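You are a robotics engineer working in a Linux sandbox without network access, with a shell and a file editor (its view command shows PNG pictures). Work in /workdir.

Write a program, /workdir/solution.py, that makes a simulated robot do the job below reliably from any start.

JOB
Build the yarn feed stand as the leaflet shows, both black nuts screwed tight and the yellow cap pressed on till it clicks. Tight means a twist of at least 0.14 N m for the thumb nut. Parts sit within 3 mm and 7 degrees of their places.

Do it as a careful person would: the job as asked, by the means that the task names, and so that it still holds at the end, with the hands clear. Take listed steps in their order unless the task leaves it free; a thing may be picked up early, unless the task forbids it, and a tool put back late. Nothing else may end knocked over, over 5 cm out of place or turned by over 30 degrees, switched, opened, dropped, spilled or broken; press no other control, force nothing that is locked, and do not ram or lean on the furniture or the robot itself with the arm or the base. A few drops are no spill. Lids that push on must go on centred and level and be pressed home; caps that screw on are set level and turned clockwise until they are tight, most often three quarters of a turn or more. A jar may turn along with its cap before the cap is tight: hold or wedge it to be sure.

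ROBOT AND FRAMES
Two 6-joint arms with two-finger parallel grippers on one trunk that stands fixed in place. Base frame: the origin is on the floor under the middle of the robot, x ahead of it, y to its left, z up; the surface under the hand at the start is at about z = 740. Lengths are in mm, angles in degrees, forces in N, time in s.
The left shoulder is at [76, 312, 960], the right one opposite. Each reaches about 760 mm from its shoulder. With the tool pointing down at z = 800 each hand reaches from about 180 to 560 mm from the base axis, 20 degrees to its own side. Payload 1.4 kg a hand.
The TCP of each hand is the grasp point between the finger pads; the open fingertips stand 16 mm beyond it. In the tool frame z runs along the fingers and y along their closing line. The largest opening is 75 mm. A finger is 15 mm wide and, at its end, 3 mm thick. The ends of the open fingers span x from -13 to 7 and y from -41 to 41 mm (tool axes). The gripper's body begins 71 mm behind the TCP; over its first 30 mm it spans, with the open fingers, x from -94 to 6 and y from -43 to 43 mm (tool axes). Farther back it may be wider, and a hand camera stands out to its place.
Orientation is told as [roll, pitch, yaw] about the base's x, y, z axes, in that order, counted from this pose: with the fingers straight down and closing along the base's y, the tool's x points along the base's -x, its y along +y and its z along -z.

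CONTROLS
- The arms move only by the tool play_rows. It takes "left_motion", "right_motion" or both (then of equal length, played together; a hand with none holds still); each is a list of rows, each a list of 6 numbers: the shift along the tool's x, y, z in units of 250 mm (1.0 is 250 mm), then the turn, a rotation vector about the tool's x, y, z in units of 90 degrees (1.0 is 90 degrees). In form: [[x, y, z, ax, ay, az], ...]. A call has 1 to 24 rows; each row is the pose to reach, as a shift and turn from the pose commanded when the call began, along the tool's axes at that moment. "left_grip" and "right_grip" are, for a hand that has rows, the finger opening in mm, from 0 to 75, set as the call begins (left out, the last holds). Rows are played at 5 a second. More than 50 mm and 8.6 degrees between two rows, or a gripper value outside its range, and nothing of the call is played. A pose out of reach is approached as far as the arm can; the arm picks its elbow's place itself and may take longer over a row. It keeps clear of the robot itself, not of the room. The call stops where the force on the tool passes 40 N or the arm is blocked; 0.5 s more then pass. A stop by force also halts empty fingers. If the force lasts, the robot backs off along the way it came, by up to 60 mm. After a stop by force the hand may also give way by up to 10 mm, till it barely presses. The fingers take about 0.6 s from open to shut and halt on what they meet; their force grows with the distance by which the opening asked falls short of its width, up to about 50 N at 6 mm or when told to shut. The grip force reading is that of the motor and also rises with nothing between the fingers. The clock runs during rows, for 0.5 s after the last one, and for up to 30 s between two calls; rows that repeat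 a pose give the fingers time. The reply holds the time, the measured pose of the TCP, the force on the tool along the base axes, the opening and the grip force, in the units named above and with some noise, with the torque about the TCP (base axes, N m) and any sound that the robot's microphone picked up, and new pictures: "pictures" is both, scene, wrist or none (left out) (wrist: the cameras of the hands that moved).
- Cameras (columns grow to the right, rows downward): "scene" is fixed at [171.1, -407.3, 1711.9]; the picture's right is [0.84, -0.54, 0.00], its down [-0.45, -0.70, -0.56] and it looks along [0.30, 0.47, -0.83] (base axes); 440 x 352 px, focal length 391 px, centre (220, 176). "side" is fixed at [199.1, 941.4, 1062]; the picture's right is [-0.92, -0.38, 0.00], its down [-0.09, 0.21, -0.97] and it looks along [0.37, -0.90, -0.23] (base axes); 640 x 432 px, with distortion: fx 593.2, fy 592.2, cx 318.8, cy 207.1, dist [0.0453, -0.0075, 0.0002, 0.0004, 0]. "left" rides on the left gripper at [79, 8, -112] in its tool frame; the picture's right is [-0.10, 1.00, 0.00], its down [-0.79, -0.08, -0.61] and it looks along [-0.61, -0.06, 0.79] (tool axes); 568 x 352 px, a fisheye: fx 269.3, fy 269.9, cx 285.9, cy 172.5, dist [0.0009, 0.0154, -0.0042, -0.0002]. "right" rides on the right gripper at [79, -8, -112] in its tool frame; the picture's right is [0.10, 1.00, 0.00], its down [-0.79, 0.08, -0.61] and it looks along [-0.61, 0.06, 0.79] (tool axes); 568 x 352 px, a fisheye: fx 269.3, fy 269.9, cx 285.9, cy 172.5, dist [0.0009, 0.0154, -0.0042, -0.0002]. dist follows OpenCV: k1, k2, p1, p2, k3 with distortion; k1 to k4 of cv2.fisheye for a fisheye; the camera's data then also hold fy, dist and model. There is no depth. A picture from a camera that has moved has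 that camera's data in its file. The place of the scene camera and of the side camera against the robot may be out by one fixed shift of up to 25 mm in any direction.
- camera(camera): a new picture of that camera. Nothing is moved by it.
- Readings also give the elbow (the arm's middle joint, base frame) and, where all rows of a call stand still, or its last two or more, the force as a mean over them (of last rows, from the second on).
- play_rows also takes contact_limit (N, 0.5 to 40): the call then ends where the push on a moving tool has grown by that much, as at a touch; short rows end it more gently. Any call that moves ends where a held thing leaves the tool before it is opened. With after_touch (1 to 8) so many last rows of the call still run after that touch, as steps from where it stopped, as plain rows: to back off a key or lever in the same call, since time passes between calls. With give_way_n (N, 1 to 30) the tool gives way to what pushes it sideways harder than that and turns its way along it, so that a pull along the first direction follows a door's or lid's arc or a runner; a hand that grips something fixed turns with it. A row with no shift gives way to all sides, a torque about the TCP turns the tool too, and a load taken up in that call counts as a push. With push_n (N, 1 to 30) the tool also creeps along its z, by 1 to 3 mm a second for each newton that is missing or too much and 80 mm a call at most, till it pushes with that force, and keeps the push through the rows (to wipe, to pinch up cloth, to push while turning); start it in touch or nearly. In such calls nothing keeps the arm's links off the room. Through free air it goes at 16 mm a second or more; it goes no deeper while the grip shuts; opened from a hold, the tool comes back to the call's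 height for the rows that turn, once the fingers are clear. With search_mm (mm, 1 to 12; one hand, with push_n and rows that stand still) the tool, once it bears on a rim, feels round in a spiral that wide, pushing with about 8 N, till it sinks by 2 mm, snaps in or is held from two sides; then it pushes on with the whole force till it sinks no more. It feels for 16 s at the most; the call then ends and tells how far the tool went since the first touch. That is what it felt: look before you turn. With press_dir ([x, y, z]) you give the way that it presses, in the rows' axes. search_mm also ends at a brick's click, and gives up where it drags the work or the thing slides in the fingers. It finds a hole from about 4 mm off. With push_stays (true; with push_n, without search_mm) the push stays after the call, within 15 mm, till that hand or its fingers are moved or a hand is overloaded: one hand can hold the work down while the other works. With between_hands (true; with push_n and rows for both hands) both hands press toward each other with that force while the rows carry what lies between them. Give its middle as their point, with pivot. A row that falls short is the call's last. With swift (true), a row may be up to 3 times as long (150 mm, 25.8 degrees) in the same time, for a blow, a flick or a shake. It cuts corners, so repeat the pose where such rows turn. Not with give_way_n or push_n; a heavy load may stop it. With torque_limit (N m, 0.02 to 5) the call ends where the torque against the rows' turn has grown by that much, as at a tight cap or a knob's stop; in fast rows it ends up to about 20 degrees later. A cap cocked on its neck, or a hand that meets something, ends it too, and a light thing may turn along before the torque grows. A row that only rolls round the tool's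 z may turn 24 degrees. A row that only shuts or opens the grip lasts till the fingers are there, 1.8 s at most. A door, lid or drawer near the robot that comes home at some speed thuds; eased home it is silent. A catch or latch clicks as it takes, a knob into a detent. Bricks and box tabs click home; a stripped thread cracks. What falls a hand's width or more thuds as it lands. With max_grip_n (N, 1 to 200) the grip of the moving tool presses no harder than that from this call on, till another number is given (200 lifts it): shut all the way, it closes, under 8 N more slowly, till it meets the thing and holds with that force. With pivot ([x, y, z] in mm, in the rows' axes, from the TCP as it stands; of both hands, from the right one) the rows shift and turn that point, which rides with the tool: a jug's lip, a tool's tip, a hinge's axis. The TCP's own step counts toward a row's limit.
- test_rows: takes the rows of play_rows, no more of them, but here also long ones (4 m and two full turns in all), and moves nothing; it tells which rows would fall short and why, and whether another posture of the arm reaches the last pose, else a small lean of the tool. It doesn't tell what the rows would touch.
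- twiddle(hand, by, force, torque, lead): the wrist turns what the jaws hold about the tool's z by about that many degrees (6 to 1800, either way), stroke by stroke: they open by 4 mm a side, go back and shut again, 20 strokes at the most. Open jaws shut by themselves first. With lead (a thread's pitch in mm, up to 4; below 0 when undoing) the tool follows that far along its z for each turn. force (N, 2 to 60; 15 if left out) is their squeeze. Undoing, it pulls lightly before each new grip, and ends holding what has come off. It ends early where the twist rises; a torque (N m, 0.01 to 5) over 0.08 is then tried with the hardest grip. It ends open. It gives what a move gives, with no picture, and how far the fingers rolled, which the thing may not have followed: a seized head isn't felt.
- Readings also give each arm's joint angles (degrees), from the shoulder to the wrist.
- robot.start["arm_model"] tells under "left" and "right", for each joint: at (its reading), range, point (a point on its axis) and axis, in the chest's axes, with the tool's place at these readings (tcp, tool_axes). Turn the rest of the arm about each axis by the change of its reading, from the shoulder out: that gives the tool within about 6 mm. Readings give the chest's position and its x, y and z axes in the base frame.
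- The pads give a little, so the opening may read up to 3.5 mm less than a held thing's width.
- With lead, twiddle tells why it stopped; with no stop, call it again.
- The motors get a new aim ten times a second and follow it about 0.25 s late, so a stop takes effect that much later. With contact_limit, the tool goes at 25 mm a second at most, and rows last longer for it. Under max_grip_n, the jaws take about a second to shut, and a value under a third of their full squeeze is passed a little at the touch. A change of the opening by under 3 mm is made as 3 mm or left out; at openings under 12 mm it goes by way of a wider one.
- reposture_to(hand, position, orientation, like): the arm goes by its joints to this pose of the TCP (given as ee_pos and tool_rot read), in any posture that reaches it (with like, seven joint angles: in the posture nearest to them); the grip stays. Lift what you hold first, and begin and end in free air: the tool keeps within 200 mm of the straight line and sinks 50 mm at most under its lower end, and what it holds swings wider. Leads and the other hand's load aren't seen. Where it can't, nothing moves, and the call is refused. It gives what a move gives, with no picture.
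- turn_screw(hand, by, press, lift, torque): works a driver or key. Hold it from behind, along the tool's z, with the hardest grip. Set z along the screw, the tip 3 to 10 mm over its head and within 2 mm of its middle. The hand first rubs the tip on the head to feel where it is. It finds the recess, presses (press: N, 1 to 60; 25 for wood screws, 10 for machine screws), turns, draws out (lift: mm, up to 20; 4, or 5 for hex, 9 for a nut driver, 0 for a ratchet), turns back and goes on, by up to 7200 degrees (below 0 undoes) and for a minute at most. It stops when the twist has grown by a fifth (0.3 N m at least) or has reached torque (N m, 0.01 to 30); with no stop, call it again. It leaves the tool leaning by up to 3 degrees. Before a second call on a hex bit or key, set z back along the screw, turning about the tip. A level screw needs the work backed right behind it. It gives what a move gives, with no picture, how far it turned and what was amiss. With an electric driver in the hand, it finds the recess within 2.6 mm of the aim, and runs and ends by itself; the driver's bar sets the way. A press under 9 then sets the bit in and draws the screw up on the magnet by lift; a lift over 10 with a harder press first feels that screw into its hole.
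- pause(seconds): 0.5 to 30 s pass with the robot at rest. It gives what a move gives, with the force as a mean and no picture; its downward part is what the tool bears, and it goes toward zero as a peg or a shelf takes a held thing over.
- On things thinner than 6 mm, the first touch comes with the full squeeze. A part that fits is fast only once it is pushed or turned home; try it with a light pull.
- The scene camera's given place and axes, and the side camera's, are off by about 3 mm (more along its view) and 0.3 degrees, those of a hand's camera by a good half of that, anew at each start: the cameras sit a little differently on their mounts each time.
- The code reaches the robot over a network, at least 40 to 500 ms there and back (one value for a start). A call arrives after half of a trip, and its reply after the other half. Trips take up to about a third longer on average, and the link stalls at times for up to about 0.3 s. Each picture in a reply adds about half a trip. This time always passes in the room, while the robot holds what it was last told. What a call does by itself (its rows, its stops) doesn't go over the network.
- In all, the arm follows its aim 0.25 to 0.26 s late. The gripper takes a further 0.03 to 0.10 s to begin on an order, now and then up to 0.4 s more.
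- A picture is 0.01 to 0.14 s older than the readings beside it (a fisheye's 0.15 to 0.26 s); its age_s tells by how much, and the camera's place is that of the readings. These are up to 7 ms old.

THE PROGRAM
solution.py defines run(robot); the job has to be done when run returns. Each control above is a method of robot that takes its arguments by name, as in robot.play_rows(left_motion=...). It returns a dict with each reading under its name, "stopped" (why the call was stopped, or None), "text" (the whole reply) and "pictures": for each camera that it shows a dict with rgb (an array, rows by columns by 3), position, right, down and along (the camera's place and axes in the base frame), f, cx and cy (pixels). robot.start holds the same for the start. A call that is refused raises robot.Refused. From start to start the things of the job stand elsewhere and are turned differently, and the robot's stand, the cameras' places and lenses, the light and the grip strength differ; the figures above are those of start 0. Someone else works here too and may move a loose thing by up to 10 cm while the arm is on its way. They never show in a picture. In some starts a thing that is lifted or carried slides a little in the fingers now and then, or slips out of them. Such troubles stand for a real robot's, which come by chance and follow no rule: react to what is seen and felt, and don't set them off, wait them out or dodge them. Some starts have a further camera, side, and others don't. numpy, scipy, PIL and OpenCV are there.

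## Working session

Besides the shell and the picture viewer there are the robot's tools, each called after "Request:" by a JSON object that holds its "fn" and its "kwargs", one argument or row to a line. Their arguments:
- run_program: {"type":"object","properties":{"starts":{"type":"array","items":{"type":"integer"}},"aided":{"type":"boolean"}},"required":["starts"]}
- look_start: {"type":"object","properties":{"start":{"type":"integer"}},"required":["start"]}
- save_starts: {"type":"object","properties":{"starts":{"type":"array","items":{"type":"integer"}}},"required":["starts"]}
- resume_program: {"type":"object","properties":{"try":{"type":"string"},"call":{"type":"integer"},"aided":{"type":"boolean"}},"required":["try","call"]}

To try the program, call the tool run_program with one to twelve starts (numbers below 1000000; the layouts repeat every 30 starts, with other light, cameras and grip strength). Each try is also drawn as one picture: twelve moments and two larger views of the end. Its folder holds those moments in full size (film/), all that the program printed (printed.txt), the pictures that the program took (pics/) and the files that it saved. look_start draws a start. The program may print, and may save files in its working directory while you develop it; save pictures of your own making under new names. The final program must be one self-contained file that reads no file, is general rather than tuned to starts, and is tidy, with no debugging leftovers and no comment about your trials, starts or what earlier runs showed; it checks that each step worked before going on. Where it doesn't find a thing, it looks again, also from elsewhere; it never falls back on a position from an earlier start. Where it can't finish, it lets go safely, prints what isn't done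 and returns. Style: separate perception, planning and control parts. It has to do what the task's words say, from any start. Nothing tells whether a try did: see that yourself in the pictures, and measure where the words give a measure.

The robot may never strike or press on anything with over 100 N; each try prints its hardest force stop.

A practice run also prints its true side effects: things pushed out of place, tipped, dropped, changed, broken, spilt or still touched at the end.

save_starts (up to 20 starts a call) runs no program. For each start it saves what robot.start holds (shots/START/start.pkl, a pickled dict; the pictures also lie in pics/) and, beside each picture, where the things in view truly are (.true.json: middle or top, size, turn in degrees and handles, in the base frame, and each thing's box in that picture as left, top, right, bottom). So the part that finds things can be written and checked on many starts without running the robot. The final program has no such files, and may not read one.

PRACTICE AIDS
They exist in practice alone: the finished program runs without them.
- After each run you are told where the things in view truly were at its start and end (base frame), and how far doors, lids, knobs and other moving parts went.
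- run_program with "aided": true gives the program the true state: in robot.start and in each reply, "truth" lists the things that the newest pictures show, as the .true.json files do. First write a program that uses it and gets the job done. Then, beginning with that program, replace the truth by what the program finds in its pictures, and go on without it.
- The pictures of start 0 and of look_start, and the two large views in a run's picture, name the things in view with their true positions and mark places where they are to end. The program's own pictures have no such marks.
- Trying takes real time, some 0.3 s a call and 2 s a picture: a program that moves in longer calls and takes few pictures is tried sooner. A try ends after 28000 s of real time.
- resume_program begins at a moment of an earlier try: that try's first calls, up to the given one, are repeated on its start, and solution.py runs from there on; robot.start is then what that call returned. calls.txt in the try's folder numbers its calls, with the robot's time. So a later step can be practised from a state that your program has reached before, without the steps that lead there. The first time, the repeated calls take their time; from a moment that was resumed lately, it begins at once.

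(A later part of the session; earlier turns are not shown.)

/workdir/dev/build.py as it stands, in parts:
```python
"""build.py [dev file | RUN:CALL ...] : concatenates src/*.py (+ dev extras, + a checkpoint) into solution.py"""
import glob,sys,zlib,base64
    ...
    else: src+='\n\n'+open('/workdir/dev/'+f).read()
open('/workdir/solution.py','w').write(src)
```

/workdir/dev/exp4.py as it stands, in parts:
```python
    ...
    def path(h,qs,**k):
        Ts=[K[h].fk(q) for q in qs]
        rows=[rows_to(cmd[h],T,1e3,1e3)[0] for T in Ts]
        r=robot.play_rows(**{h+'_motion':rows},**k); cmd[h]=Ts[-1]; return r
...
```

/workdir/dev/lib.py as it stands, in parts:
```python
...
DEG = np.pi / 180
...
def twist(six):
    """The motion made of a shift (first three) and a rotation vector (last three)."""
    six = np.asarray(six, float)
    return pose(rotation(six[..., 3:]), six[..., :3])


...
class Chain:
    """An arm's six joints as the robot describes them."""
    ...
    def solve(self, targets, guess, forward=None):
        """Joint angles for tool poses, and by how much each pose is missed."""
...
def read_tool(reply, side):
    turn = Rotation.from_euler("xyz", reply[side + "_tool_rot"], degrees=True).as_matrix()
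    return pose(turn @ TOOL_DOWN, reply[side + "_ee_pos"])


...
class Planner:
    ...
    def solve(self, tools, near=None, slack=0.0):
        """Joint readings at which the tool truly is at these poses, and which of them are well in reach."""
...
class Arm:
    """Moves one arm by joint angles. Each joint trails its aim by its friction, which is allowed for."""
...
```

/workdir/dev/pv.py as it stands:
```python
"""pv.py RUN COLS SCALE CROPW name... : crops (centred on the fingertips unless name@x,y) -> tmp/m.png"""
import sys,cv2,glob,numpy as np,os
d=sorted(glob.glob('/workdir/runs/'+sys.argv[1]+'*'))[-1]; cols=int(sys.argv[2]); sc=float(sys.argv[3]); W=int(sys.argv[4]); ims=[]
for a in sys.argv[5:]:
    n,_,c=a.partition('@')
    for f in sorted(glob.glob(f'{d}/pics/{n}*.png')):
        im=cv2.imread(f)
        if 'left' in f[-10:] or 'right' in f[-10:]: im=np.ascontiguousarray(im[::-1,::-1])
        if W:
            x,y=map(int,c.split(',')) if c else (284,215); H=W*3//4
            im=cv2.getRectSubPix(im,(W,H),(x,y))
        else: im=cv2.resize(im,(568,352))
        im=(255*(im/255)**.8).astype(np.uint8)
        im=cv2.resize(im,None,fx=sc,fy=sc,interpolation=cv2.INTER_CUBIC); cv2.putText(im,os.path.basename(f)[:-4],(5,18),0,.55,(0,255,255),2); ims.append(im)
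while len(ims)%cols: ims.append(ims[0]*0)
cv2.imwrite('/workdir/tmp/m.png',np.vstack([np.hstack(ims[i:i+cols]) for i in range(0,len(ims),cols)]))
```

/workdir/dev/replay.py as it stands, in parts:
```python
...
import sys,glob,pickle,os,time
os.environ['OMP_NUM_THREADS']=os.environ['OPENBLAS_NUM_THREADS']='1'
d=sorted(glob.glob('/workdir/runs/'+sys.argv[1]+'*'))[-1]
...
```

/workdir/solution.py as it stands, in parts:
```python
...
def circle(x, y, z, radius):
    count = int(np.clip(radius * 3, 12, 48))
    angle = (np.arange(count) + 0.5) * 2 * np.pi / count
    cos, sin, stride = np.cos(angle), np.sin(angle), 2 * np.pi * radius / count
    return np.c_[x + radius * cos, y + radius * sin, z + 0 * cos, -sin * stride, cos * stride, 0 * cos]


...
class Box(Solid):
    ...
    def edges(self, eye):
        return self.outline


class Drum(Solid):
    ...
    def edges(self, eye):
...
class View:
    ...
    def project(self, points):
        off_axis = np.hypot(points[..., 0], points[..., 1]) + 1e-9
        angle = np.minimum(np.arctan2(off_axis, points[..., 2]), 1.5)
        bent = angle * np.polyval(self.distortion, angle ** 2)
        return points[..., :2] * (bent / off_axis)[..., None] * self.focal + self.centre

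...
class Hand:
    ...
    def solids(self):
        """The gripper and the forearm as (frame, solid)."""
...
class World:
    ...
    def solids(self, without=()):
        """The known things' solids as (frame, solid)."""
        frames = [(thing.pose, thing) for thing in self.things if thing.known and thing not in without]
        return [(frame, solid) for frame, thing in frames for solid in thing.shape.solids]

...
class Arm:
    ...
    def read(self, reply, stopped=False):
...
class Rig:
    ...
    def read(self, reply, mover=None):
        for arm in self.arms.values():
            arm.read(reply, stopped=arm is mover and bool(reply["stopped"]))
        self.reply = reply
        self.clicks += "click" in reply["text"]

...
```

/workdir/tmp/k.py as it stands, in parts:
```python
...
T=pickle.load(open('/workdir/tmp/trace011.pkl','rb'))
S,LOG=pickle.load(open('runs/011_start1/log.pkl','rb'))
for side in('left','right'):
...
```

```bash
cd /workdir && cut -c1-150 runs/017_start6/notes.txt | grep -v search | sed -n '18,200p'; echo; cut -c1-150 runs/017_start7/notes.txt | grep -v search | sed -n '18,200p'; ls runs/017_start5/pics | grep png | tr '\n' ' ' | cut -c1-1200
```

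```text
[51 127]    land [0.92 0.54] 6.9 [-5.1 -2.  -0.7]
[52 129]    lower [ 1.2  -0.03 44.49] [-0.04 -0.09  0.89]
[53 131]    lower [ 0.96 -0.03 16.91] [0.44 0.09 1.32]
[54 134]    lower [-0.34 -0.06  0.72] [-1.23  0.15  3.56]
[58 140] confirm True [0.71 0.09 0.41] 1.2
[58 140] checkpoint red cone right
[58 140] plan right red cone 1.81 65
[63 154] take red cone [-9.63 -1.3  -6.52]
[63 154] TROUBLE red cone a pose is out of the right arm's reach
[68 161] plan right red cone 2.93 65
[70 164] TROUBLE red cone a pose is out of the right arm's reach
[74 169] checkpoint blue cone left
[74 169] plan left blue cone 0.42 45
[79 184] take blue cone [ 1.09 -0.03 -1.9 ]
[81 189] take blue cone [-2.57 -0.39 -0.18]
[83 194] take blue cone [ 1.29 -0.72 -1.  ]
[85 198]   shut True 42.2 [41.33  0.35 48.8 ]
[89 208] held blue cone 1 [40.81  0.78 46.79] 42.2
[92 217]    land [ 1.04 -0.29] 10.0 [-0.4 -0.7 -0.4]
[93 219]    lower [-0.01 -1.3  32.78] [ 0.23 -0.02  1.  ]
[94 222]    lower [ 0.53 -2.47  3.58] [ 0.66 -0.15  0.85]
[95 224]    lower [ 0.28 -0.66  1.73] [-2.6   1.83  2.92]
[99 230] confirm True [0.2  0.11 0.38] 0.6
[99 230] checkpoint mast right
[99 230] plan right mast 2.34 70
[104 245] take mast [ 6.32 -0.73  1.63]
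[106 250] take mast [-1.39 -0.55 -0.5 ]
[108 254]   shut True 17.7 [113.03   1.43  40.06]
[112 264] held mast 1 [112.66   0.84  40.27] 17.7
[115 273]    land [-0.25  4.51] -3.3 [-2.8 -1.5  2.7]
[116 279]    rub [1.46 4.92] -3.1 [-2.55 -1.92  3.96]
[117 283]    land [0.13 3.34] -3.6 [-1.7 -1.4  2.6]
[118 288]    rub [-3.68  2.28] -0.7 [-0.88 -0.87  2.99]
[120 293] held mast 1 [114.69   0.86  31.01] 17.7
[121 297]    land [-1.21  1.35] -1.2 [-0.8 -1.   1.2]
[122 303]    rub [0.46 1.93] -0.8 [-2.49 -1.21  3.66]
[123 307]    land [-2.3   1.14] -0.8 [-2.1 -0.6  0.9]
[124 312]    rub [-5.07  1.34] -0.6 [-1.47 -1.54  3.79]
[127 320] held mast 1 [115.99   1.26  32.26] 17.7
[128 324]    land [ 1.89 -0.67] 0.3 [-2.2 -1.4  0.8]
[129 329]    rub [ 2.83 -0.12] 0.7 [0.21 0.9  3.66]
[130 333]    land [1.1  0.56] 0.2 [-1.2 -0.4  0.5]
[132 339]    rub [-1.48  1.45] 0.6 [-1.5  -0.63  3.24]
[134 345] held mast 1 [115.33   1.51  32.43] 17.7
[135 349]    land [1.5  0.86] -0.1 [ 0.  -1.1  1.3]
[136 354]    rub [-2.16  1.99] 0.5 [-2.59 -1.58  3.56]
[137 358]    land [-1.12 -0.01] -0.1 [-1.3 -0.3  1.3]
[139 365]    rub [0.06 0.06] 0.2 [-1.13 -0.85  4.02]
[142 372] held mast 1 [116.27   1.66  30.79] 17.7
[143 376]    land [-0.58 -0.55] 0.8 [-0.3 -0.1  1.1]
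[144 382]    rub [-2.86 -0.82] 1.7 [-0.38 -0.52  2.91]
[145 385]    land [ 1.32 -0.92] 0.7 [-0.7  0.6  2.5]
[146 391]    rub [-2.79 -0.17] 1.6 [-1.28 -0.65  3.26]
[148 396] held mast 1 [115.78   1.68  31.93] 17.7
[149 400]    land [-1.04  1.71] 0.6 [-2.6 -0.6  1.1]
[151 407]    rub [-4.87  1.63] 1.1 [-0.32 -0.01  3.94]
[152 410]    land [-0.97 -0.66] 0.6 [-1.4  0.1  0.9]
[154 417]    rub [ 0.65 -0.09] 1.4 [-3.73 -2.23  3.94]
[157 425] held mast 1 [115.73   0.5   31.55] 17.7
[157 425] TROUBLE mast the mast does not go on
[213 565] TROUBLE mast no mast is to be seen
[217 571] checkpoint guide bar left
[269 694] plan left guide bar 0.53 4
[274 706] take guide bar [-6.33 -8.92 -4.79]
[276 710] take guide bar [-6.93 -7.24 -4.96]
[278 715] take guide bar [-3.28 -5.97 -5.92]
[280 720] take guide bar [-2.77 -5.21 -3.51]
[283 726]   shut True 23.5 [22.05  0.32 17.28]
[284 728] TROUBLE guide bar the hands cannot pass on the guide bar with this grip
[353 872] plan left guide bar 0.53 4
[358 885] take guide bar [  49.88 -135.44  -93.41]
[360 890] take guide bar [  46.04 -138.77  -90.97]
[362 894] take guide bar [  42.23 -137.39  -92.57]
[364 899] take guide bar [  38.97 -135.88  -88.16]
[369 910]   shut True 0.0 [ -0.09 231.9   36.24]
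[369 910] TROUBLE guide bar the fingers did not get the guide bar
[373 918] checkpoint cap right
[374 922] TROUBLE cap the left arm was stopped: stopped in row 14 (left hand): the arm was blocked; the commanded pose is now the measured one
[430 1054] plan right cap inf 0
[430 1054] plan left cap inf 0
[430 1054] TROUBLE cap the cap is out of reach

[49 112]    lower [-0.12 -0.91 15.08] [-0.48 -0.01  1.13]
[50 114]    lower [ 0.02 -0.58  0.79] [-0.29  0.48  3.43]
[54 119] confirm True [0.49 0.   0.  ] 0.5
[54 119] checkpoint red cone right
[54 119] plan right red cone 0.43 45
[59 133] take red cone [2.8  0.93 0.92]
[61 137] take red cone [ 1.3  -1.32 -0.08]
[63 141]   shut True 43.3 [43.5   0.39 48.46]
[65 145] TROUBLE red cone the right arm was stopped: stopped in row 5 (right hand): the held thing left the tool; the commanded pose is now the measur
[71 153] plan right red cone 0.43 45
[75 161] take red cone [-1.56 -1.18 -0.63]
[77 166] take red cone [-1.6  -0.83  0.23]
[79 169]   shut True 42.9 [45.33  0.03 46.46]
[84 182] held red cone 1 [46.17  0.37 45.47] 42.0
[87 191]    land [ 0.36 -1.06] 7.0 [0.3 0.6 1. ]
[88 192]    lower [-0.24 -1.61 33.89] [0.23 0.58 0.96]
[89 195]    lower [-0.52 -2.09  6.19] [0.46 0.41 1.29]
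[90 196]    lower [-1.44 -2.05  2.34] [-3.16 -2.71  1.83]
[94 202] confirm True [-0.33 -0.56  0.78] 0.2
[94 202] checkpoint blue cone left
[94 202] plan left blue cone 0.25 35
[99 216] take blue cone [12.13 -1.93  8.1 ]
[101 220] take blue cone [ 6.27 -1.61  4.69]
[103 225] take blue cone [ 3.38 -1.3   3.05]
[105 229] take blue cone [-1.23 -1.52  2.58]
[107 233]   shut True 42.9 [35.41 -0.05 51.06]
[111 243] held blue cone 1 [34.68  0.12 50.29] 42.9
[114 251]    land [ 2.96 -0.04] 0.2 [-0.9  0.8  1. ]
[116 257]    rub [ 0.16 -3.48] 20.9 [-1.09  0.94  0.11]
[117 259]    lower [ 0.61 -1.4  11.54] [ 0.87 -0.52  1.19]
[118 261]    lower [3.93 1.71 2.74] [-0.61  0.58  7.16]
[122 266] confirm True [-0.53 -0.6   1.11] 3.8
[122 266] checkpoint mast right
[122 266] plan right mast 1.44 45
[127 280] take mast [-4.67 -1.04 -2.56]
[129 285] take mast [ 1.4   0.08 -0.23]
[131 288]   shut True 17.6 [83.24 -0.44 86.5 ]
[135 296] held mast 1 [82.14  0.63 87.91] 17.6
[138 305]    land [ 0.8  -0.01] 11.9 [-0.6 -0.6 -1.3]
[139 307]    lower [-0.32 -0.27  6.87] [1.46 1.05 0.21]
[140 308]    lower [-0.6  -0.16  1.14] [-0.14 -0.31  1.84]
[144 314] confirm True [ 0.24 -0.12  3.03] 0.6
[147 323] confirm True [0.36 0.14 2.5 ] 0.3
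[147 323] checkpoint guide bar left
[147 323] plan left guide bar 1.41 28
[152 336] take guide bar [-2.57 -1.19 -0.26]
[155 342]   shut True 23.5 [22.11  0.32  5.78]
[156 344] meeting [420. 180. 900.] 80 [-39.34   2.42   6.15  -0.66   1.82  -1.82]
[160 359] held guide bar 1 [21.14  0.05  7.53] 23.5
[162 362]   reach [  0.54  -9.57 -27.29] [0.8  0.28 0.47]
[164 366]   reach [  0.68 -10.21  -1.57] [1.07 0.08 0.32]
[166 369]   reach [  0.79 -10.02  -1.39] [0.99 0.11 0.44]
[168 372]   reach [ 0.45 -9.79 -1.19] [1.01 0.16 0.51]
[169 374]   shut 12.8
[172 378] held guide bar 1 [-28.37   4.71  28.36] 12.8
[172 378] checkpoint bar passed
[176 390] held guide bar 1 [-28.91   3.43  29.15] 12.8
[179 399]    land [1.62 3.28] -11.8 [-0.8 -0.2  0.2]
[180 404]    rub [1.43 2.09] -10.9 [0.28 0.22 2.16]
[181 408]    land [0.8  0.64] -11.9 [-0.3  0.3  1.3]
[182 413]    rub [ 0.08 -0.84] -10.7 [0.54 0.28 2.19]
[184 418] held guide bar 1 [-30.42   2.83  29.06] 12.8
[185 422]    land [ 0.47 -0.36] -2.8 [ 0.5 -0.4  0.6]
[186 427]    rub [2.89 0.  ] -1.7 [0.38 0.38 1.36]
[187 431]    land [-0.93  0.6 ] -11.8 [0.5 0.9 1.5]
[188 436]    rub [1.19 0.88] -11.2 [-0.05  0.03  2.51]
[191 443] held guide bar 1 [-29.67   3.12  28.96] 12.8
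[192 447]    land [1.03 0.31] -2.7 [ 0.8  1.  -0.8]
[193 452]    rub [ 0.58 -1.14] -1.5 [0.34 0.45 2.02]
[194 456]    land [-1.28 -0.04] -11.7 [ 1.  -0.3  0.5]
[195 461]    rub [2.83 1.94] -10.9 [-0.06 -0.18  2.  ]
[197 466] held guide bar 1 [-29.82   3.6   28.95] 12.8
[198 470]    land [0.33 0.24] -2.3 [ 0.6 -0.6 -0.6]
[200 476]    rub [ 0.43 -0.87] -0.8 [0.67 0.24 1.88]
[201 480]    land [-0.96  0.04] -11.0 [0.5 0.9 0.5]
[202 485]    rub [ 3.37 -0.94] 11.5 [0.46 0.22 0.84]
[203 486]    lower [ 0.22 -2.43  1.53] [-1.62 -0.85  1.78]
[207 492] confirm True [1.3  1.41 0.71] 1.1
[207 492] checkpoint cap right
[207 492] plan right cap 0.46 40
[213 509] take cap [-10.77   0.91   2.03]
[215 513] take cap [-7.35  0.86  1.11]
[217 518] take cap [-4.19  0.93  1.02]
[219 522] take cap [-2.78 -0.16  0.05]
[221 526]   shut True 20.9 [12.53 -0.43 17.89]
[225 536] held cap 1 [12.43 -0.31 18.65] 20.9
[227 541] checkpoint cap held
[228 545]    land [1.52 1.72] 0.3 [0.6 0.2 1. ]
[229 551]    rub [4.39 4.43] 0.9 [0.5  0.22 2.21]
[230 554]    land [-0.28 -0.36] 0.7 [ 0.3 -0.5  0.2]
[231 560]    rub [ 2.31 -4.36] 7.0 [0.42 0.53 0.27]
[233 562]   press 4 [ 3.46 -4.79  0.8 ] [1.57 0.96 4.23] [-0.04  0.02 -0.02]
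[234 564]   press 7 [ 2.13 -4.2  -0.85] [2.24 1.57 7.91] [ 0.    0.   -0.01]
[235 565]   press 10 [ 1.06 -5.73 -2.43] [ 1.38  1.15 10.88] [0.01 0.02 0.04]
[236 566]   press 13 [ 3.05 -6.16 -4.97] [ 1.01  0.5  13.94] [-0.07 -0.03  0.  ]
[237 568]   press 16 [ 3.51 -6.55 -6.06] [ 0.89  0.85 16.54] [-0.03 -0.01  0.  ]
[238 569]   press 19 [ 4.23 -8.81 -9.42] [ 1.51  0.92 19.67] [-0.06 -0.02  0.  ]
[239 571]   press 22 [  4.35  -9.52 -10.69] [ 1.65  1.23 22.5 ] [-0.01 -0.06  0.01]
[240 572]   press 25 [  4.54 -10.99 -16.55] [ 2.57  1.88 24.  ] [ 0.03 -0.09  0.01]
[241 574] TROUBLE cap the right arm was stopped: stopped in row 4 (right hand): the arm was blocked; the commanded pose is now the measured one
[249 587] held cap 1 [12.42 -0.31 18.82] 20.7
[251 592] checkpoint cap held
[252 596]    land [-0.27  0.61] 11.2 [0.8 0.9 4. ]
[254 598]   press 4 [-1.09 -0.65 -1.94] [-3.25 -2.48  7.27] [-0.07  0.05 -0.01]
[255 600]   press 7 [-2.11 -2.22 -3.17] [-2.61 -2.01 10.6 ] [-0.09  0.02 -0.05]
[256 601]   press 10 [-2.03 -2.21 -4.29] [-1.28 -0.55 15.07] [-0.09  0.07  0.  ]
[257 602]   press 13 [-2.04 -3.36 -6.08] [-2.18 -1.69 17.41] [-0.07  0.08 -0.01]
[258 604]   press 16 [-1.66 -4.83 -9.64] [-2.05 -1.68 20.64] [-0.06  0.03  0.  ]
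[259 605]   press 19 [ -2.29  -6.2  -13.85] [-0.49 -0.39 23.68] [-0.04  0.02  0.  ]
[260 607]   press 22 [ -2.16  -6.85 -17.13] [-0.79 -1.1  26.24] [-0.02 -0.01  0.01]
[261 608]   press 25 [ -3.04  -7.05 -18.46] [ 0.48  0.24 30.45] [-0.02 -0.02  0.  ]
[262 610] TROUBLE cap the right arm was stopped: stopped in row 4 (right hand): the arm was blocked; the commanded pose is now the measured one
000_left.png 000_right.png 000_scene.png 000_side.png 002_left.png 005_right.png 007_left.png 010_right.png 016_left.png 018_left.png 023_left.png 028_left.png 028_right.png 031_left.png 031_right.png 041_left.png 041_right.png 045_right.png 053_right.png 055_right.png 058_right.png 060_right.png 064_right.png 070_left.png 070_right.png 072_left.png 072_right.png 082_left.png 082_right.png 086_right.png 089_right.png 091_right.png 097_left.png 097_right.png 100_left.png 100_right.png 109_left.png 109_right.png 114_left.png 117_left.png 119_left.png 121_left.png 126_left.png 126_right.png 129_left.png 129_right.png 138_left.png 138_right.png 142_right.png 144_right.png 146_right.png 149_right.png 151_right.png 155_left.png 155_right.png 158_left.png 158_right.png 165_left.png 165_right.png 169_left.png 169_right.png 172_left.png 172_right.png 182_left.png 184_left.png 188_right.png 191_left.png 195_right.png 198_left.png 201_right.png 205_left.png 208_right.png 211_left.png 215_right.png 218_left.png 222_right.png 225_left.png 228_right.png 231_left.png 234_left.png 237_right.png 240_right.png 248_left.png 250_left.png 253_right.png 256_left.png 259_right.png 263_left.png 266_right.
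```

View /workdir/runs/017_start7/film.png

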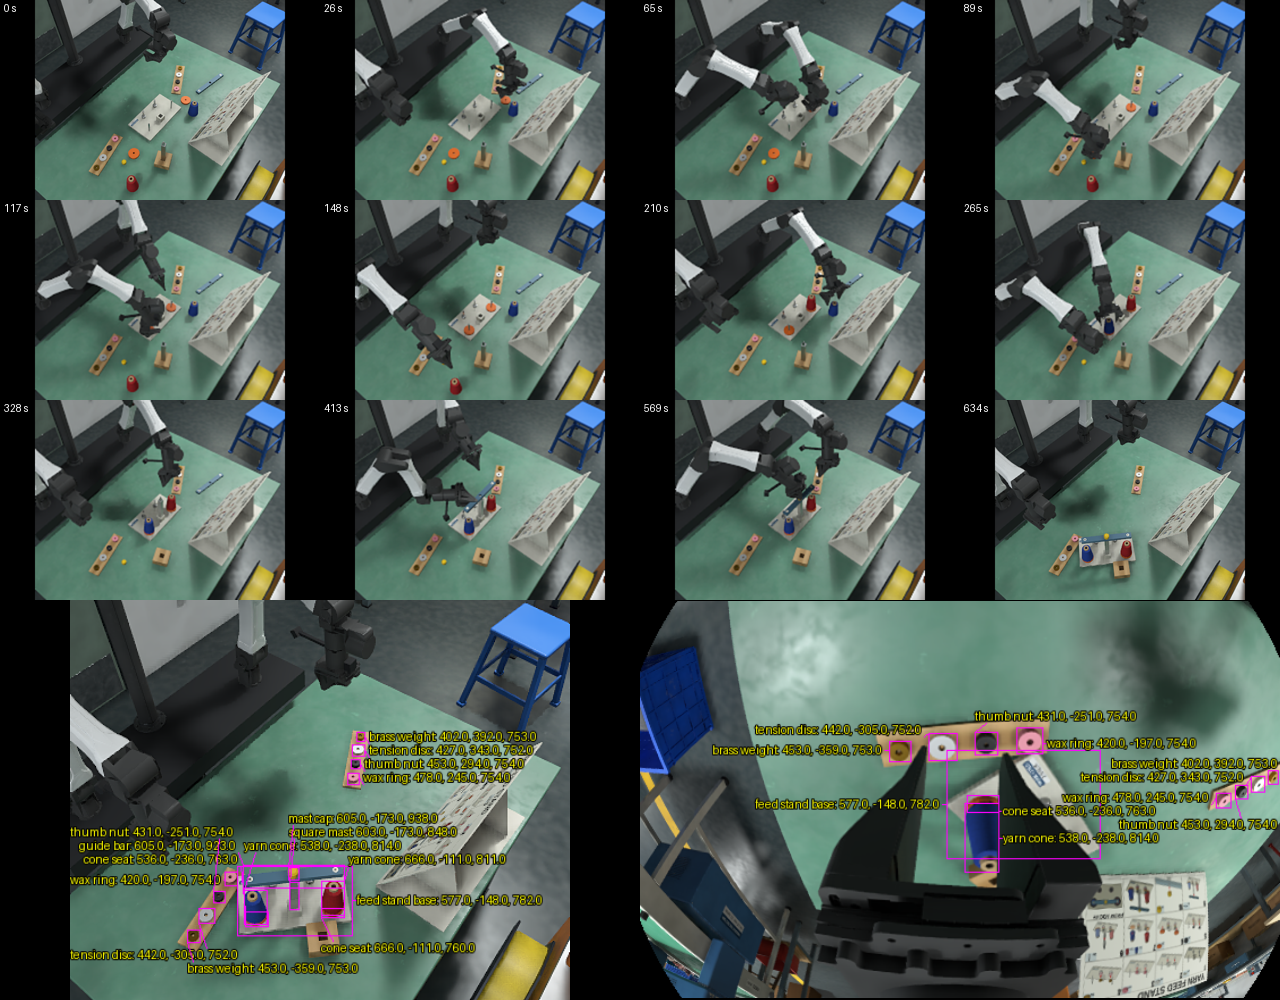

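```bash
cd /workdir && python3 dev/pv.py 017_start5 3 0.8 0 149 151 155 158 165 | head; grep -n "" runs/017_start5/calls.txt | sed -n '112,146p' | cut -c1-150
```

```text
112:112 254.7 s play_rows
113:113 258.2 s play_rows
114:114 259.2 s play_rows
115:115 262.8 s play_rows
116:116 263.8 s play_rows
117:117 267.3 s play_rows
118:118 268.3 s play_rows
119:119 270.2 s play_rows
120:120 271.2 s play_rows
121:121 273.3 s play_rows
122:122 276.8 s play_rows
123:123 279.8 s play_rows
124:124 280.8 s play_rows
125:125 284.5 s play_rows
126:126 285.6 s play_rows
127:127 289.5 s play_rows
128:128 291.1 s play_rows
129:129 292.8 s play_rows
130:130 294.2 s play_rows
131:131 295.4 s play_rows
132:132 297.2 s play_rows
133:133 298.2 s play_rows
134:134 303.9 s play_rows
135:135 305.8 s play_rows
136:136 306.8 s play_rows
137:137 309.8 s play_rows
138:138 311.9 s play_rows
139:139 312.9 s play_rows
140:140 316.6 s play_rows
141:141 320.4 s play_rows
142:142 321.6 s play_rows
143:143 322.8 s play_rows
144:144 324.2 s play_rows
145:145 325.4 s play_rows
146:146 329.0 s play_rows
```

View /workdir/tmp/m.png

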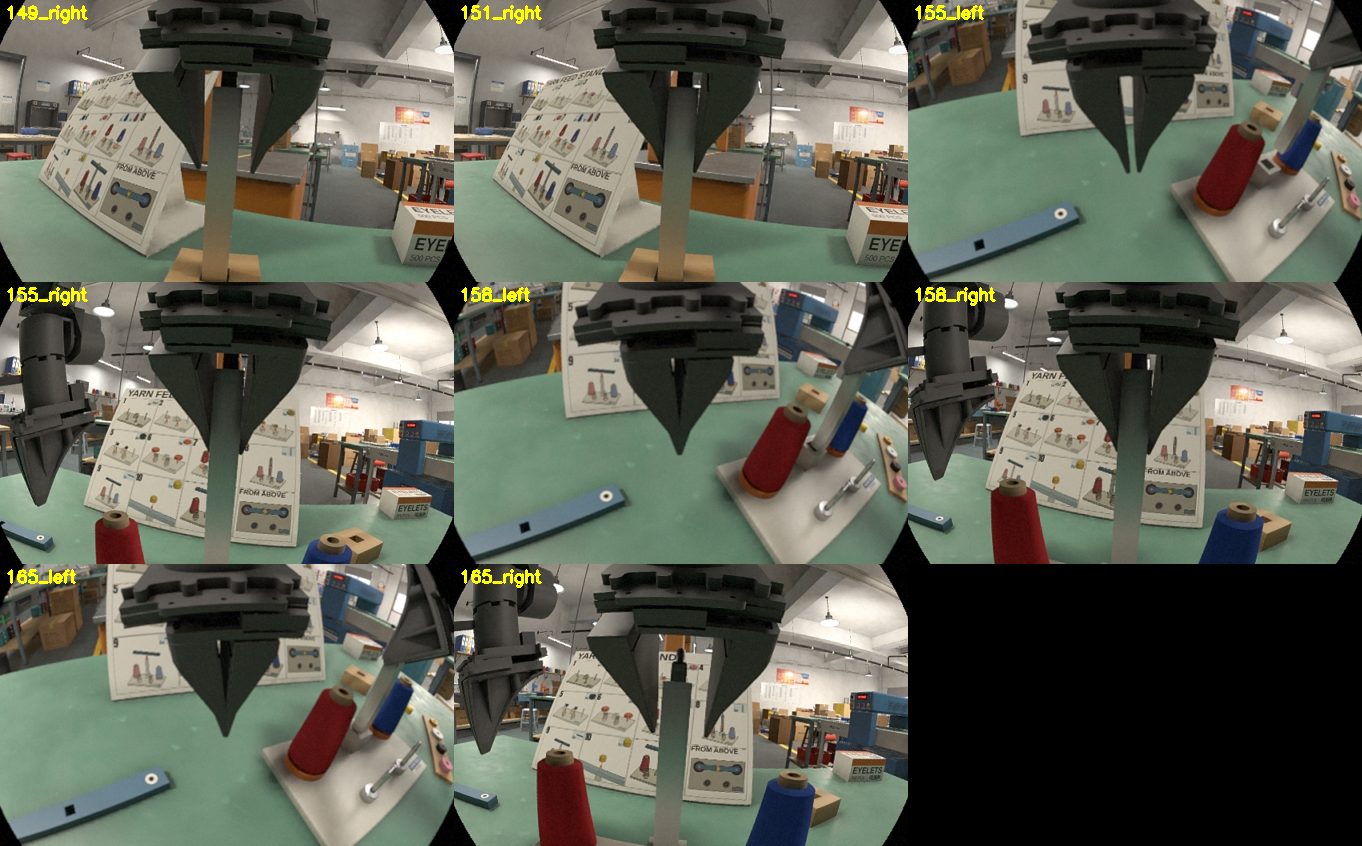

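```bash
cd /workdir && cat dev/devtools.py; cat > dev/ov.py <<'EOF'
"""ov.py RUN FROMCK CALL[:side][@x,y,w] ... : replays run from checkpoint and draws the model after each of these calls -> tmp/m.png"""
import sys,glob,pickle,os,time,io
os.environ['OMP_NUM_THREADS']=os.environ['OPENBLAS_NUM_THREADS']='1'
import numpy as np,cv2
d=sorted(glob.glob('/workdir/runs/'+sys.argv[1]+'*'))[-1]
S,LOG=pickle.load(open(d+'/log.pkl','rb'))
G={}; os.makedirs('/tmp/rp',exist_ok=True); os.chdir('/tmp/rp')
exec(compile(open(os.environ.get('SOL',d+'/solution.py')).read(),'solution.py','exec'),G)
ck=int(sys.argv[2]); first=int(os.environ.get('FIRST',0))
want=[]
for a in sys.argv[3:]:
    a,_,c=a.partition('@'); n,_,s=a.partition(':'); want.append((int(n),s,[int(v) for v in c.split(',')] if c else None))
class End(BaseException): pass
class Fake:
    class Refused(Exception): pass
    start=S; n=ck
    def __getattr__(s,name):
        def f(**k):
            if s.n>=max(w[0] for w in want) or s.n-first>=len(LOG): raise End
            r=LOG[s.n-first][2]; s.n+=1; return r
        return f
if ck:
    import zlib,base64
    G['CKPT']=base64.b64encode(zlib.compress(open(d+'/ck_%d.pkl'%ck,'rb').read()))
ims=[]; fake=Fake()
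W=G['World']; sv=W.survey; acc=W.accept
def accept(self,thing,m):
    b=thing.pose; acc(self,thing,m)
    if any(w[0]==fake.n for w in want): print(fake.n,m.view.hand.side,thing.kind,'share %.2f %.2f len %d'%(m.edge_share,m.colour_share,m.length),'moved',(G['untwist'](G['invert'](b)@thing.pose)*[1,1,1,57,57,57]).round(1))
W.accept=accept
def survey(self,view):
    r=sv(self,view)
    for n,s,c in want:
        if n==fake.n and s in('',view.hand.side[0]):
            im=(np.clip(view.rgb/1.9,0,1)**.8*255).astype(np.uint8)[...,::-1]
            x,y,w=c or (284,176,568); h=w*352//568; sc=640/w
            x,y=567-x,351-y
            M=np.array([[-sc,0,320+sc*x],[0,-sc,198+sc*y]]); big=cv2.warpAffine(im,M,(640,396),flags=cv2.INTER_CUBIC)
            for t in self.things:
                if t.known:
                    cam=view.hand.camera; fr=G['invert'](cam)@t.pose
                    others=[(G['invert'](p)@cam,so) for p,so in self.solids([t])+[q for h_ in self.hands.values() for q in h_.solids()]]
                    m=G['Match'](view,t.shape,fr,None,others)
                    for p in view.project(G['apply'](fr,m.edges[:,:3])):
                        cv2.circle(big,tuple((M@np.r_[p,1]*8).astype(int)),6,{True:(0,255,255),False:(0,0,255),None:(255,0,255)}[r.get(t)],-1,cv2.LINE_AA,3)
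            cv2.putText(big,'%d %s'%(n,view.hand.side),(5,18),0,.6,(0,255,255),2); ims.append(big)
    return r
W.survey=survey
if os.environ.get('PRE'): exec(os.environ['PRE'],G)
try: G['run'](fake)
except End: pass
cols=2
while len(ims)%cols: ims.append(ims[0]*0)
if ims: cv2.imwrite('/workdir/tmp/m.png',np.vstack([np.hstack(ims[i:i+cols]) for i in range(0,len(ims),cols)]))
if os.environ.get('POST'): G['LOG']=LOG; exec(os.environ['POST'],G)
EOF
python3 dev/ov.py 017_start5 109 126 133 136
```

```text
import sys; sys.path.insert(0,'/workdir/dev'); sys.path.insert(0,'/workdir/tmp')
from lib import *
import lib,pickle,time,truth
np.set_printoptions(precision=2,suppress=True,linewidth=200)
NAME={'feed stand base':'base','square mast':'block','mast cap':'cap'}
def truths(i):
    out=[]
    for t in truth.things(i%30):
        k=NAME.get(t['name'],t['name'])
        if k=='yarn cone': k='blue cone' if t['centre'][1]>30 else 'red cone'
        out.append((k,upright([*t['centre'][:2],748 if t['foot_top_z'][0]==748 else 740],t['yaw']*DEG)))
    for s in(-1,1):
        P=sorted([T for k,T in out if T[2,3]==748],key=lambda T:s*T[1,3])[:4]
        c=np.mean([T[:3,3] for T in P],0); out.append(('strip',upright([c[0],c[1],740],yaw_of(P[0]))))
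    return out
def overlay(world,view,rgb,s=2):
    im=cv2.resize(rgb[:,:,::-1],None,fx=s,fy=s,interpolation=cv2.INTER_CUBIC)
    for t in world.things:
        if not t.known or not world.in_sight(t,view): continue
        fr,_=world.relation(t,view.hand); cam=view.hand.camera
        so=world.solids([t])+[p for h in world.hands.values() for p in h.solids()]
        m=Match(view,t.shape,fr,np.zeros((6,6)),[(invert(a)@cam,b) for a,b in so])
        for u in m.outline()[0]: cv2.circle(im,tuple(((u+.5)*s-.5).round().astype(int)),0 if s<3 else 1,(0,255,255),-1)
    return np.ascontiguousarray(im[::-1,::-1])
126 left base share 0.72 0.77 len 1127 moved [ 0. -0.  0.  0.  0.  0.]
126 left strip share 0.95 0.89 len 215 moved [ 0.  0. -0.  0.  0. -0.]
126 left block share 0.52 0.89 len 187 moved [-0.  0. -0.  0.  0. -0.]
126 left red cone share 0.79 1.00 len 478 moved [ 0.  0. -0.  0.  0. -0.]
126 left blue cone share 0.66 0.84 len 182 moved [-0.   0.   0.1  0.1 -0.1  0. ]
126 left cone seat share 0.65 0.61 len 60 moved [ 0. -0.  0.  0.  0.  0.]
126 left cone seat share 0.77 0.94 len 165 moved [ 0.  0. -0.  0.  0. -0.]
126 left guide bar share 1.00 0.88 len 591 moved [-0.  0.  0.  0.  0. -0.]
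126 left cap share 0.80 0.70 len 60 moved [ 0. -0. -0.  0.  0.  0.]
126 left wax ring share 1.00 1.00 len 45 moved [-0.  0. -0.  0.  0.  0.]
126 left tension disc share 0.96 0.78 len 77 moved [-0.  0.  0.  0.  0.  0.]
126 left thumb nut share 0.85 0.89 len 68 moved [-0.  0.  0.  0.  0.  0.]
126 left brass weight share 0.96 0.49 len 58 moved [-0.  0.  0.  0.  0.  0.]
126 left mast share 0.88 0.50 len 357 moved [ 0.4  1.1 -0.6  0.3 -0.1 -0.2]
126 right red cone share 0.79 1.00 len 429 moved [-0. -0.  0. -0.  0.  0.]
126 right guide bar share 0.97 0.86 len 163 moved [-0.  0.  0.  0.  0.  0.]
126 right mast share 0.93 0.50 len 284 moved [ 0.1 -0.  -0.  -0.  -0.1 -0.1]
133 left base share 0.81 0.82 len 1113 moved [-0.  0. -0.  0.  0.  0.]
133 left strip share 0.93 0.88 len 215 moved [ 0.  0. -0.  0.  0. -0.]
133 left block share 0.50 0.91 len 188 moved [-0.  0. -0.  0.  0. -0.]
133 left red cone share 0.80 1.00 len 480 moved [ 0.1  0.  -0.   0.   0.   0. ]
133 left blue cone share 0.65 0.96 len 207 moved [ 0.   0.   0.1  0.1 -0.1  0. ]
133 left cone seat share 0.56 0.61 len 65 moved [ 0.  -0.   0.   0.1  0.  -0. ]
133 left cone seat share 0.72 1.00 len 166 moved [ 0.  0. -0.  0.  0. -0.]
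133 left guide bar share 0.96 0.89 len 584 moved [-0.  0.  0.  0.  0. -0.]
133 left cap share 0.83 0.71 len 57 moved [ 0. -0. -0.  0.  0.  0.]
133 left wax ring share 0.97 1.00 len 45 moved [-0. -0. -0.  0.  0.  0.]
133 left tension disc share 1.00 0.81 len 77 moved [-0.  0.  0.  0.  0.  0.]
133 left thumb nut share 0.82 0.87 len 68 moved [-0. -0. -0.  0.  0.  0.]
133 left brass weight share 0.97 0.40 len 58 moved [-0.  0.  0.  0.  0.  0.]
133 left mast share 0.54 0.50 len 336 moved [ 0.5 -1.5 -0.   0.1  0.1 15.4]
133 right block share 0.99 0.43 len 148 moved [-0. -0. -0.  0.  0.  0.]
133 right red cone share 0.77 1.00 len 457 moved [-0.  -0.1  0.  -0.1  0.  -0. ]
133 right guide bar share 0.99 0.85 len 174 moved [0. 0. 0. 0. 0. 0.]
133 right mast share 0.51 0.50 len 583 moved [-1.9 -0.3 -0.5 -0.2 -0.6 -1.9]
```

View /workdir/tmp/m.png

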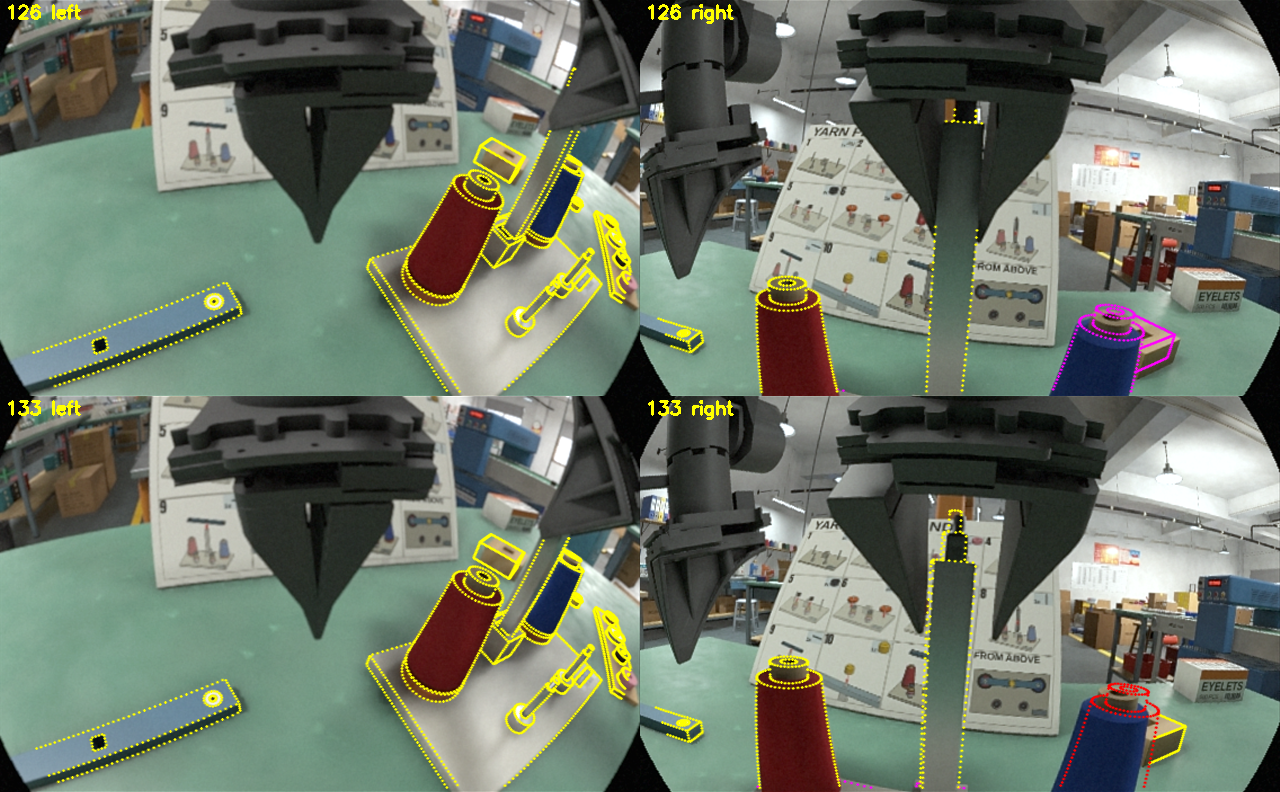

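```bash
cd /workdir && python3 dev/ov.py 017_start5 109 126:l@470,150,240 133:l@470,150,240 126:r@284,100,240 133:r@284,130,240 | grep mast
```

```text
126 left mast share 0.88 0.50 len 357 moved [ 0.4  1.1 -0.6  0.3 -0.1 -0.2]
126 right mast share 0.93 0.50 len 284 moved [ 0.1 -0.  -0.  -0.  -0.1 -0.1]
133 left mast share 0.54 0.50 len 336 moved [ 0.5 -1.5 -0.   0.1  0.1 15.4]
133 right mast share 0.51 0.50 len 583 moved [-1.9 -0.3 -0.5 -0.2 -0.6 -1.9]
```

View /workdir/tmp/m.png

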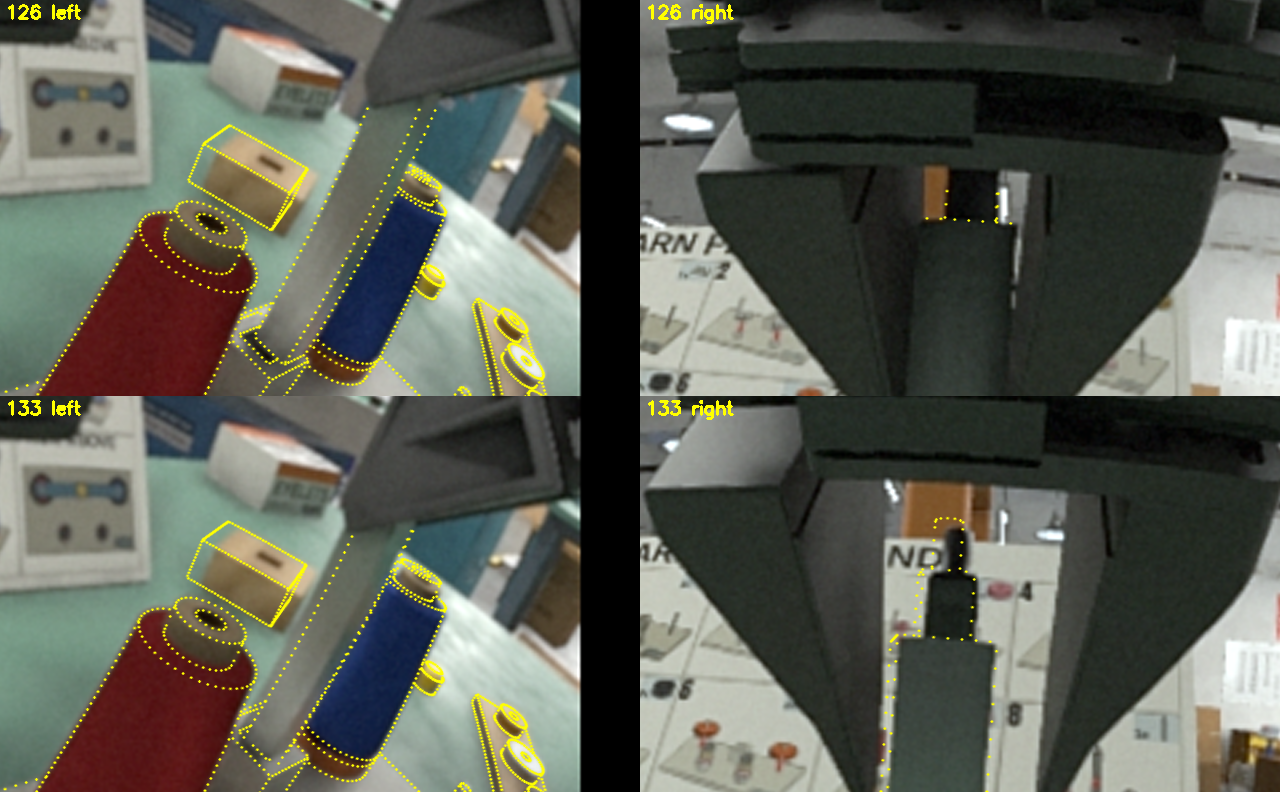

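```bash
cd /workdir && cat > dev/jl.py <<'EOF'
"""joint logs from a run: load(run) -> list of calls with aims and joints"""
import sys; sys.path.insert(0,'/workdir/dev')
from lib import *
import glob,pickle
np.set_printoptions(precision=2,suppress=True,linewidth=220)
def load(run):
    d=sorted(glob.glob('/workdir/runs/'+run+'*'))[-1]; S,LOG=pickle.load(open(d+'/log.pkl','rb'))
    ch={s:Chain(S,s) for s in('left','right')}; cmd={s:read_tool(S,s) for s in ch}; aim={s:ch[s].rest for s in ch}; out=[]
    for n,(name,k,r) in enumerate(LOG,1):
        e={'n':n,'t':r['time_s'],'k':k,'r':r,'name':name}
        for s in ch:
            tool=read_tool(r,s); q=ch[s].solve(tool,np.radians(r[s+'_joint angles'])[Chain.JOINTS])[0]
            rows=k.get(s+'_motion'); aims=None
            if rows is not None:
                T=cmd[s]@twist(np.array(rows)*Arm.ROW_UNITS); aims=[]
                for t in T: aim[s]=ch[s].solve(t,aim[s])[0]; aims.append(aim[s])
                cmd[s]=T[-1]; aims=np.array(aims)
                if r['stopped']: cmd[s]=tool; aim[s]=q
            e[s]=dict(q=q,aim=aim[s],aims=aims,tool=tool,F=np.array(r.get(s+'_mean force',r[s+'_ft_force'])),T=np.array(r[s+'_wrist_torque']),w=r[s+'_gripper_width'],g=r[s+'_grasp_force'])
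        out.append(e)
    return S,ch,out
def show(run,side,a,b):
    S,ch,L=load(run)
    for e in L[a-1:b]:
        d=e[side]; print(e['n'],'%.1f'%e['t'],0 if d['aims'] is None else len(d['aims']),'q',d['q']/DEG,'lag',(d['aim']-d['q'])/DEG,'p',d['tool'][:3,3].round(1),'F',d['F'].round(1),d['w'],d['g'])
if __name__=='__main__': show(sys.argv[1],sys.argv[2],int(sys.argv[3]),int(sys.argv[4]))
EOF
python3 dev/jl.py 017_start5 left 325 337; echo; python3 dev/jl.py 017_start7 right 60 68; python3 - <<'EOF'
import pickle
S,L=pickle.load(open('/workdir/runs/017_start7/log.pkl','rb'))
print(L[64][2]['text'][:900]); print(L[235][2]['text'][:300])
EOF
```

```text
325 724.1 17 q [-19.05  54.66  62.08  56.47  82.29  78.88] lag [ 0.16  1.95 -0.    0.33 -0.6   0.17] p [554.3 401.4 823.8] F [-4.7 -2.  -0.1] 53.9 0.2
326 725.1 2 q [-19.04  54.65  62.1   56.44  82.3   78.98] lag [ 0.16  1.96 -0.02  0.36 -0.62  0.07] p [554.4 401.4 823.8] F [-5.2 -1.9  0.3] 53.9 0.1
327 728.5 13 q [-16.9   62.61  57.29  54.95  87.78  82.19] lag [ 0.14  1.36  0.49  1.08 -0.08 -0.48] p [564.7 400.7 773.4] F [1.8 0.8 0.2] 53.9 0.0
328 729.5 2 q [-16.9   62.63  57.24  54.98  87.78  82.19] lag [ 0.14  1.33  0.54  1.05 -0.08 -0.49] p [564.8 400.7 773.4] F [2.6 1.  0.1] 53.9 0.1
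329 733.1 14 q [-16.56  63.46  56.22  56.11  87.51  82.32] lag [-0.05  0.9   1.08  0.48  0.08 -0.56] p [563.8 396.5 770.8] F [-2.8 -1.1  0.6] 53.9 0.1
330 734.2 2 q [-16.58  63.46  56.2   56.13  87.51  82.31] lag [-0.04  0.9   1.1   0.45  0.08 -0.55] p [563.8 396.6 770.9] F [-3.4 -0.9  0.3] 53.9 0.1
331 737.8 14 q [-16.81  63.71  56.31  56.52  87.29  81.97] lag [ 0.16  0.7   1.12  0.3   0.25 -0.34] p [560.4 397.1 768.4] F [-1.1  0.3  0.1] 53.9 0.0
332 738.8 2 q [-16.8   63.74  56.25  56.55  87.29  81.97] lag [ 0.16  0.67  1.18  0.27  0.25 -0.34] p [560.5 397.1 768.4] F [-1.  -0.2 -0.1] 53.9 0.1
333 742.4 14 q [-16.91  63.04  56.28  56.34  87.15  81.81] lag [ 0.27  1.49  1.13  0.68  0.4  -0.26] p [563.2 398.5 774.4] F [-3.  -1.1  0.2] 53.9 0.1
334 743.4 2 q [-16.89  63.08  56.17  56.41  87.15  81.82] lag [ 0.25  1.45  1.23  0.61  0.4  -0.28] p [563.4 398.4 774.5] F [-1.3 -0.2  0.3] 53.9 0.0
335 745.1 5 q [-17.04  63.91  55.08  56.35  87.14  82.19] lag [ 0.15  1.93  1.1   0.05  0.01 -0.36] p [566.6 400.7 772.3] F [-5.5 -1.6  0.9] 53.9 0.0
336 747.1 2 q [-17.04  63.94  55.12  56.09  87.11  82.2 ] lag [ 0.14  1.91  1.06  0.31  0.04 -0.38] p [567.4 400.8 772. ] F [-1.6 -0.3  0.9] 0.0 39.2
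337 748.2 2 q [-17.04  63.91  55.19  56.04  87.11  82.2 ] lag [ 0.15  1.93  0.99  0.36  0.04 -0.38] p [567.3 400.8 771.9] F [-1.3 -0.3  0.6] 0.0 39.3

60 136.2 14 q [-1.52 47.25 88.2  -2.3  93.22  0.86] lag [-0.08  0.43 -0.5  -0.24 -0.17  0.2 ] p [ 633.2 -324.3  810.5] F [-3.4  1.7 -0.5] 71.7 0.0
61 137.1 2 q [-1.51 47.27 88.15 -2.28 93.3   0.93] lag [-0.09  0.4  -0.46 -0.27 -0.25  0.13] p [ 633.3 -324.4  810.5] F [-1.8  0.4  0. ] 71.7 0.1
62 139.6 2 q [-1.52 47.27 88.12 -2.25 93.19  0.93] lag [-0.08  0.4  -0.43 -0.3  -0.14  0.13] p [ 633.4 -324.2  810.6] F [-1.5  0.3  0.2] 43.3 17.4
63 140.6 2 q [-1.52 47.27 88.12 -2.25 93.19  0.93] lag [-0.08  0.4  -0.43 -0.3  -0.14  0.13] p [ 633.4 -324.2  810.6] F [-1.9 -0.1  0.1] 43.3 18.3
64 142.6 6 q [-1.47 45.47 87.48  1.8  93.23  0.92] lag [-0.06 -1.97 -1.23  0.35 -0.05  0.  ] p [ 627.6 -323.6  821.9] F [-0.3 -0.  -3. ] 43.3 17.7
65 144.6 24 q [-1.43 29.11 86.92  2.22 93.43  0.87] lag [0. 0. 0. 0. 0. 0.] p [ 645.2 -324.3  984.8] F [ 2.9  0.3 -1. ] 24.2 0.0
66 145.8 0 q [-1.37 29.18 86.9   2.26 93.39  0.86] lag [-0.06 -0.07  0.02 -0.05  0.04  0.02] p [ 645.2 -323.6  984.1] F [-0.1 -0.  -0.1] 1.1 0.1
67 146.9 0 q [-1.37 29.17 86.88  2.29 93.39  0.86] lag [-0.06 -0.06  0.04 -0.07  0.04  0.02] p [ 645.2 -323.6  984.2] F [-0.1 -0.  -0.4] 1.1 0.0
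68 148.1 3 q [-1.36 29.18 86.9   2.26 93.4   0.86] lag [-0.01 -0.   -0.02  0.02 -0.01 -0.01] p [ 645.2 -323.5  984.1] F [ 0.2  0.  -0. ] 1.1 0.2
time_s: 144.6
left_ee_pos: [331.6, 299.9, 978.0]
left_tool_rot: [-0.2, -5.4, 0.5]
left_ft_force: [0.4, 0.4, -1.6]
left_wrist_torque: [0.03, -0.04, -0.01]
left_gripper_width: 0.0
left_grasp_force: 0.2
left_joint angles: [-0.1, 4.5, 0.0, 99.7, 70.4, 89.9, 0.3]
left_elbow: [101.0, 300.3, 1223.1]
right_ee_pos: [645.2, -324.3, 984.8]
right_tool_rot: [-1.8, -61.8, -3.3]
right_ft_force: [2.9, 0.3, -1.0]
right_wrist_torque: [-0.02, 0.01, -0.01]
right_gripper_width: 24.2
right_grasp_force: 0.0
right_joint angles: [-1.5, 29.1, 0.0, 86.8, 2.3, 93.3, 0.8]
right_elbow: [207.9, -303.9, 1191.0]
right joints allow a turn about the tool's z of: [110.0, -120.0]
chest position: [0.1, -0.2, 960.1]
chest axes: [[1.0, 0.0, 0.0], [0.0, 1.0, 0.0], [0.0, 0.0, 1.0]]
stopped in row 5 (right hand): the held thing left the tool; the commanded pose is now the measured one
time_s: 566.4
left_ee_pos: [526.7, 180.5, 964.2]
left_tool_rot: [-23.1, -17.0, 15.2]
left_ft_force: [-3.4, 0.1, -0.4]
left_mean force: [-3.2, 0.54, -0.71]
left_wrist_torque: [0.08, 0.03, -0.02]
left_gripper_width: 0.0
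left_grasp_force: 17.9
left_joint angles: [7.3, 34.2, 0.0, 66.8, 54.7, 75.0, 22.3]
```

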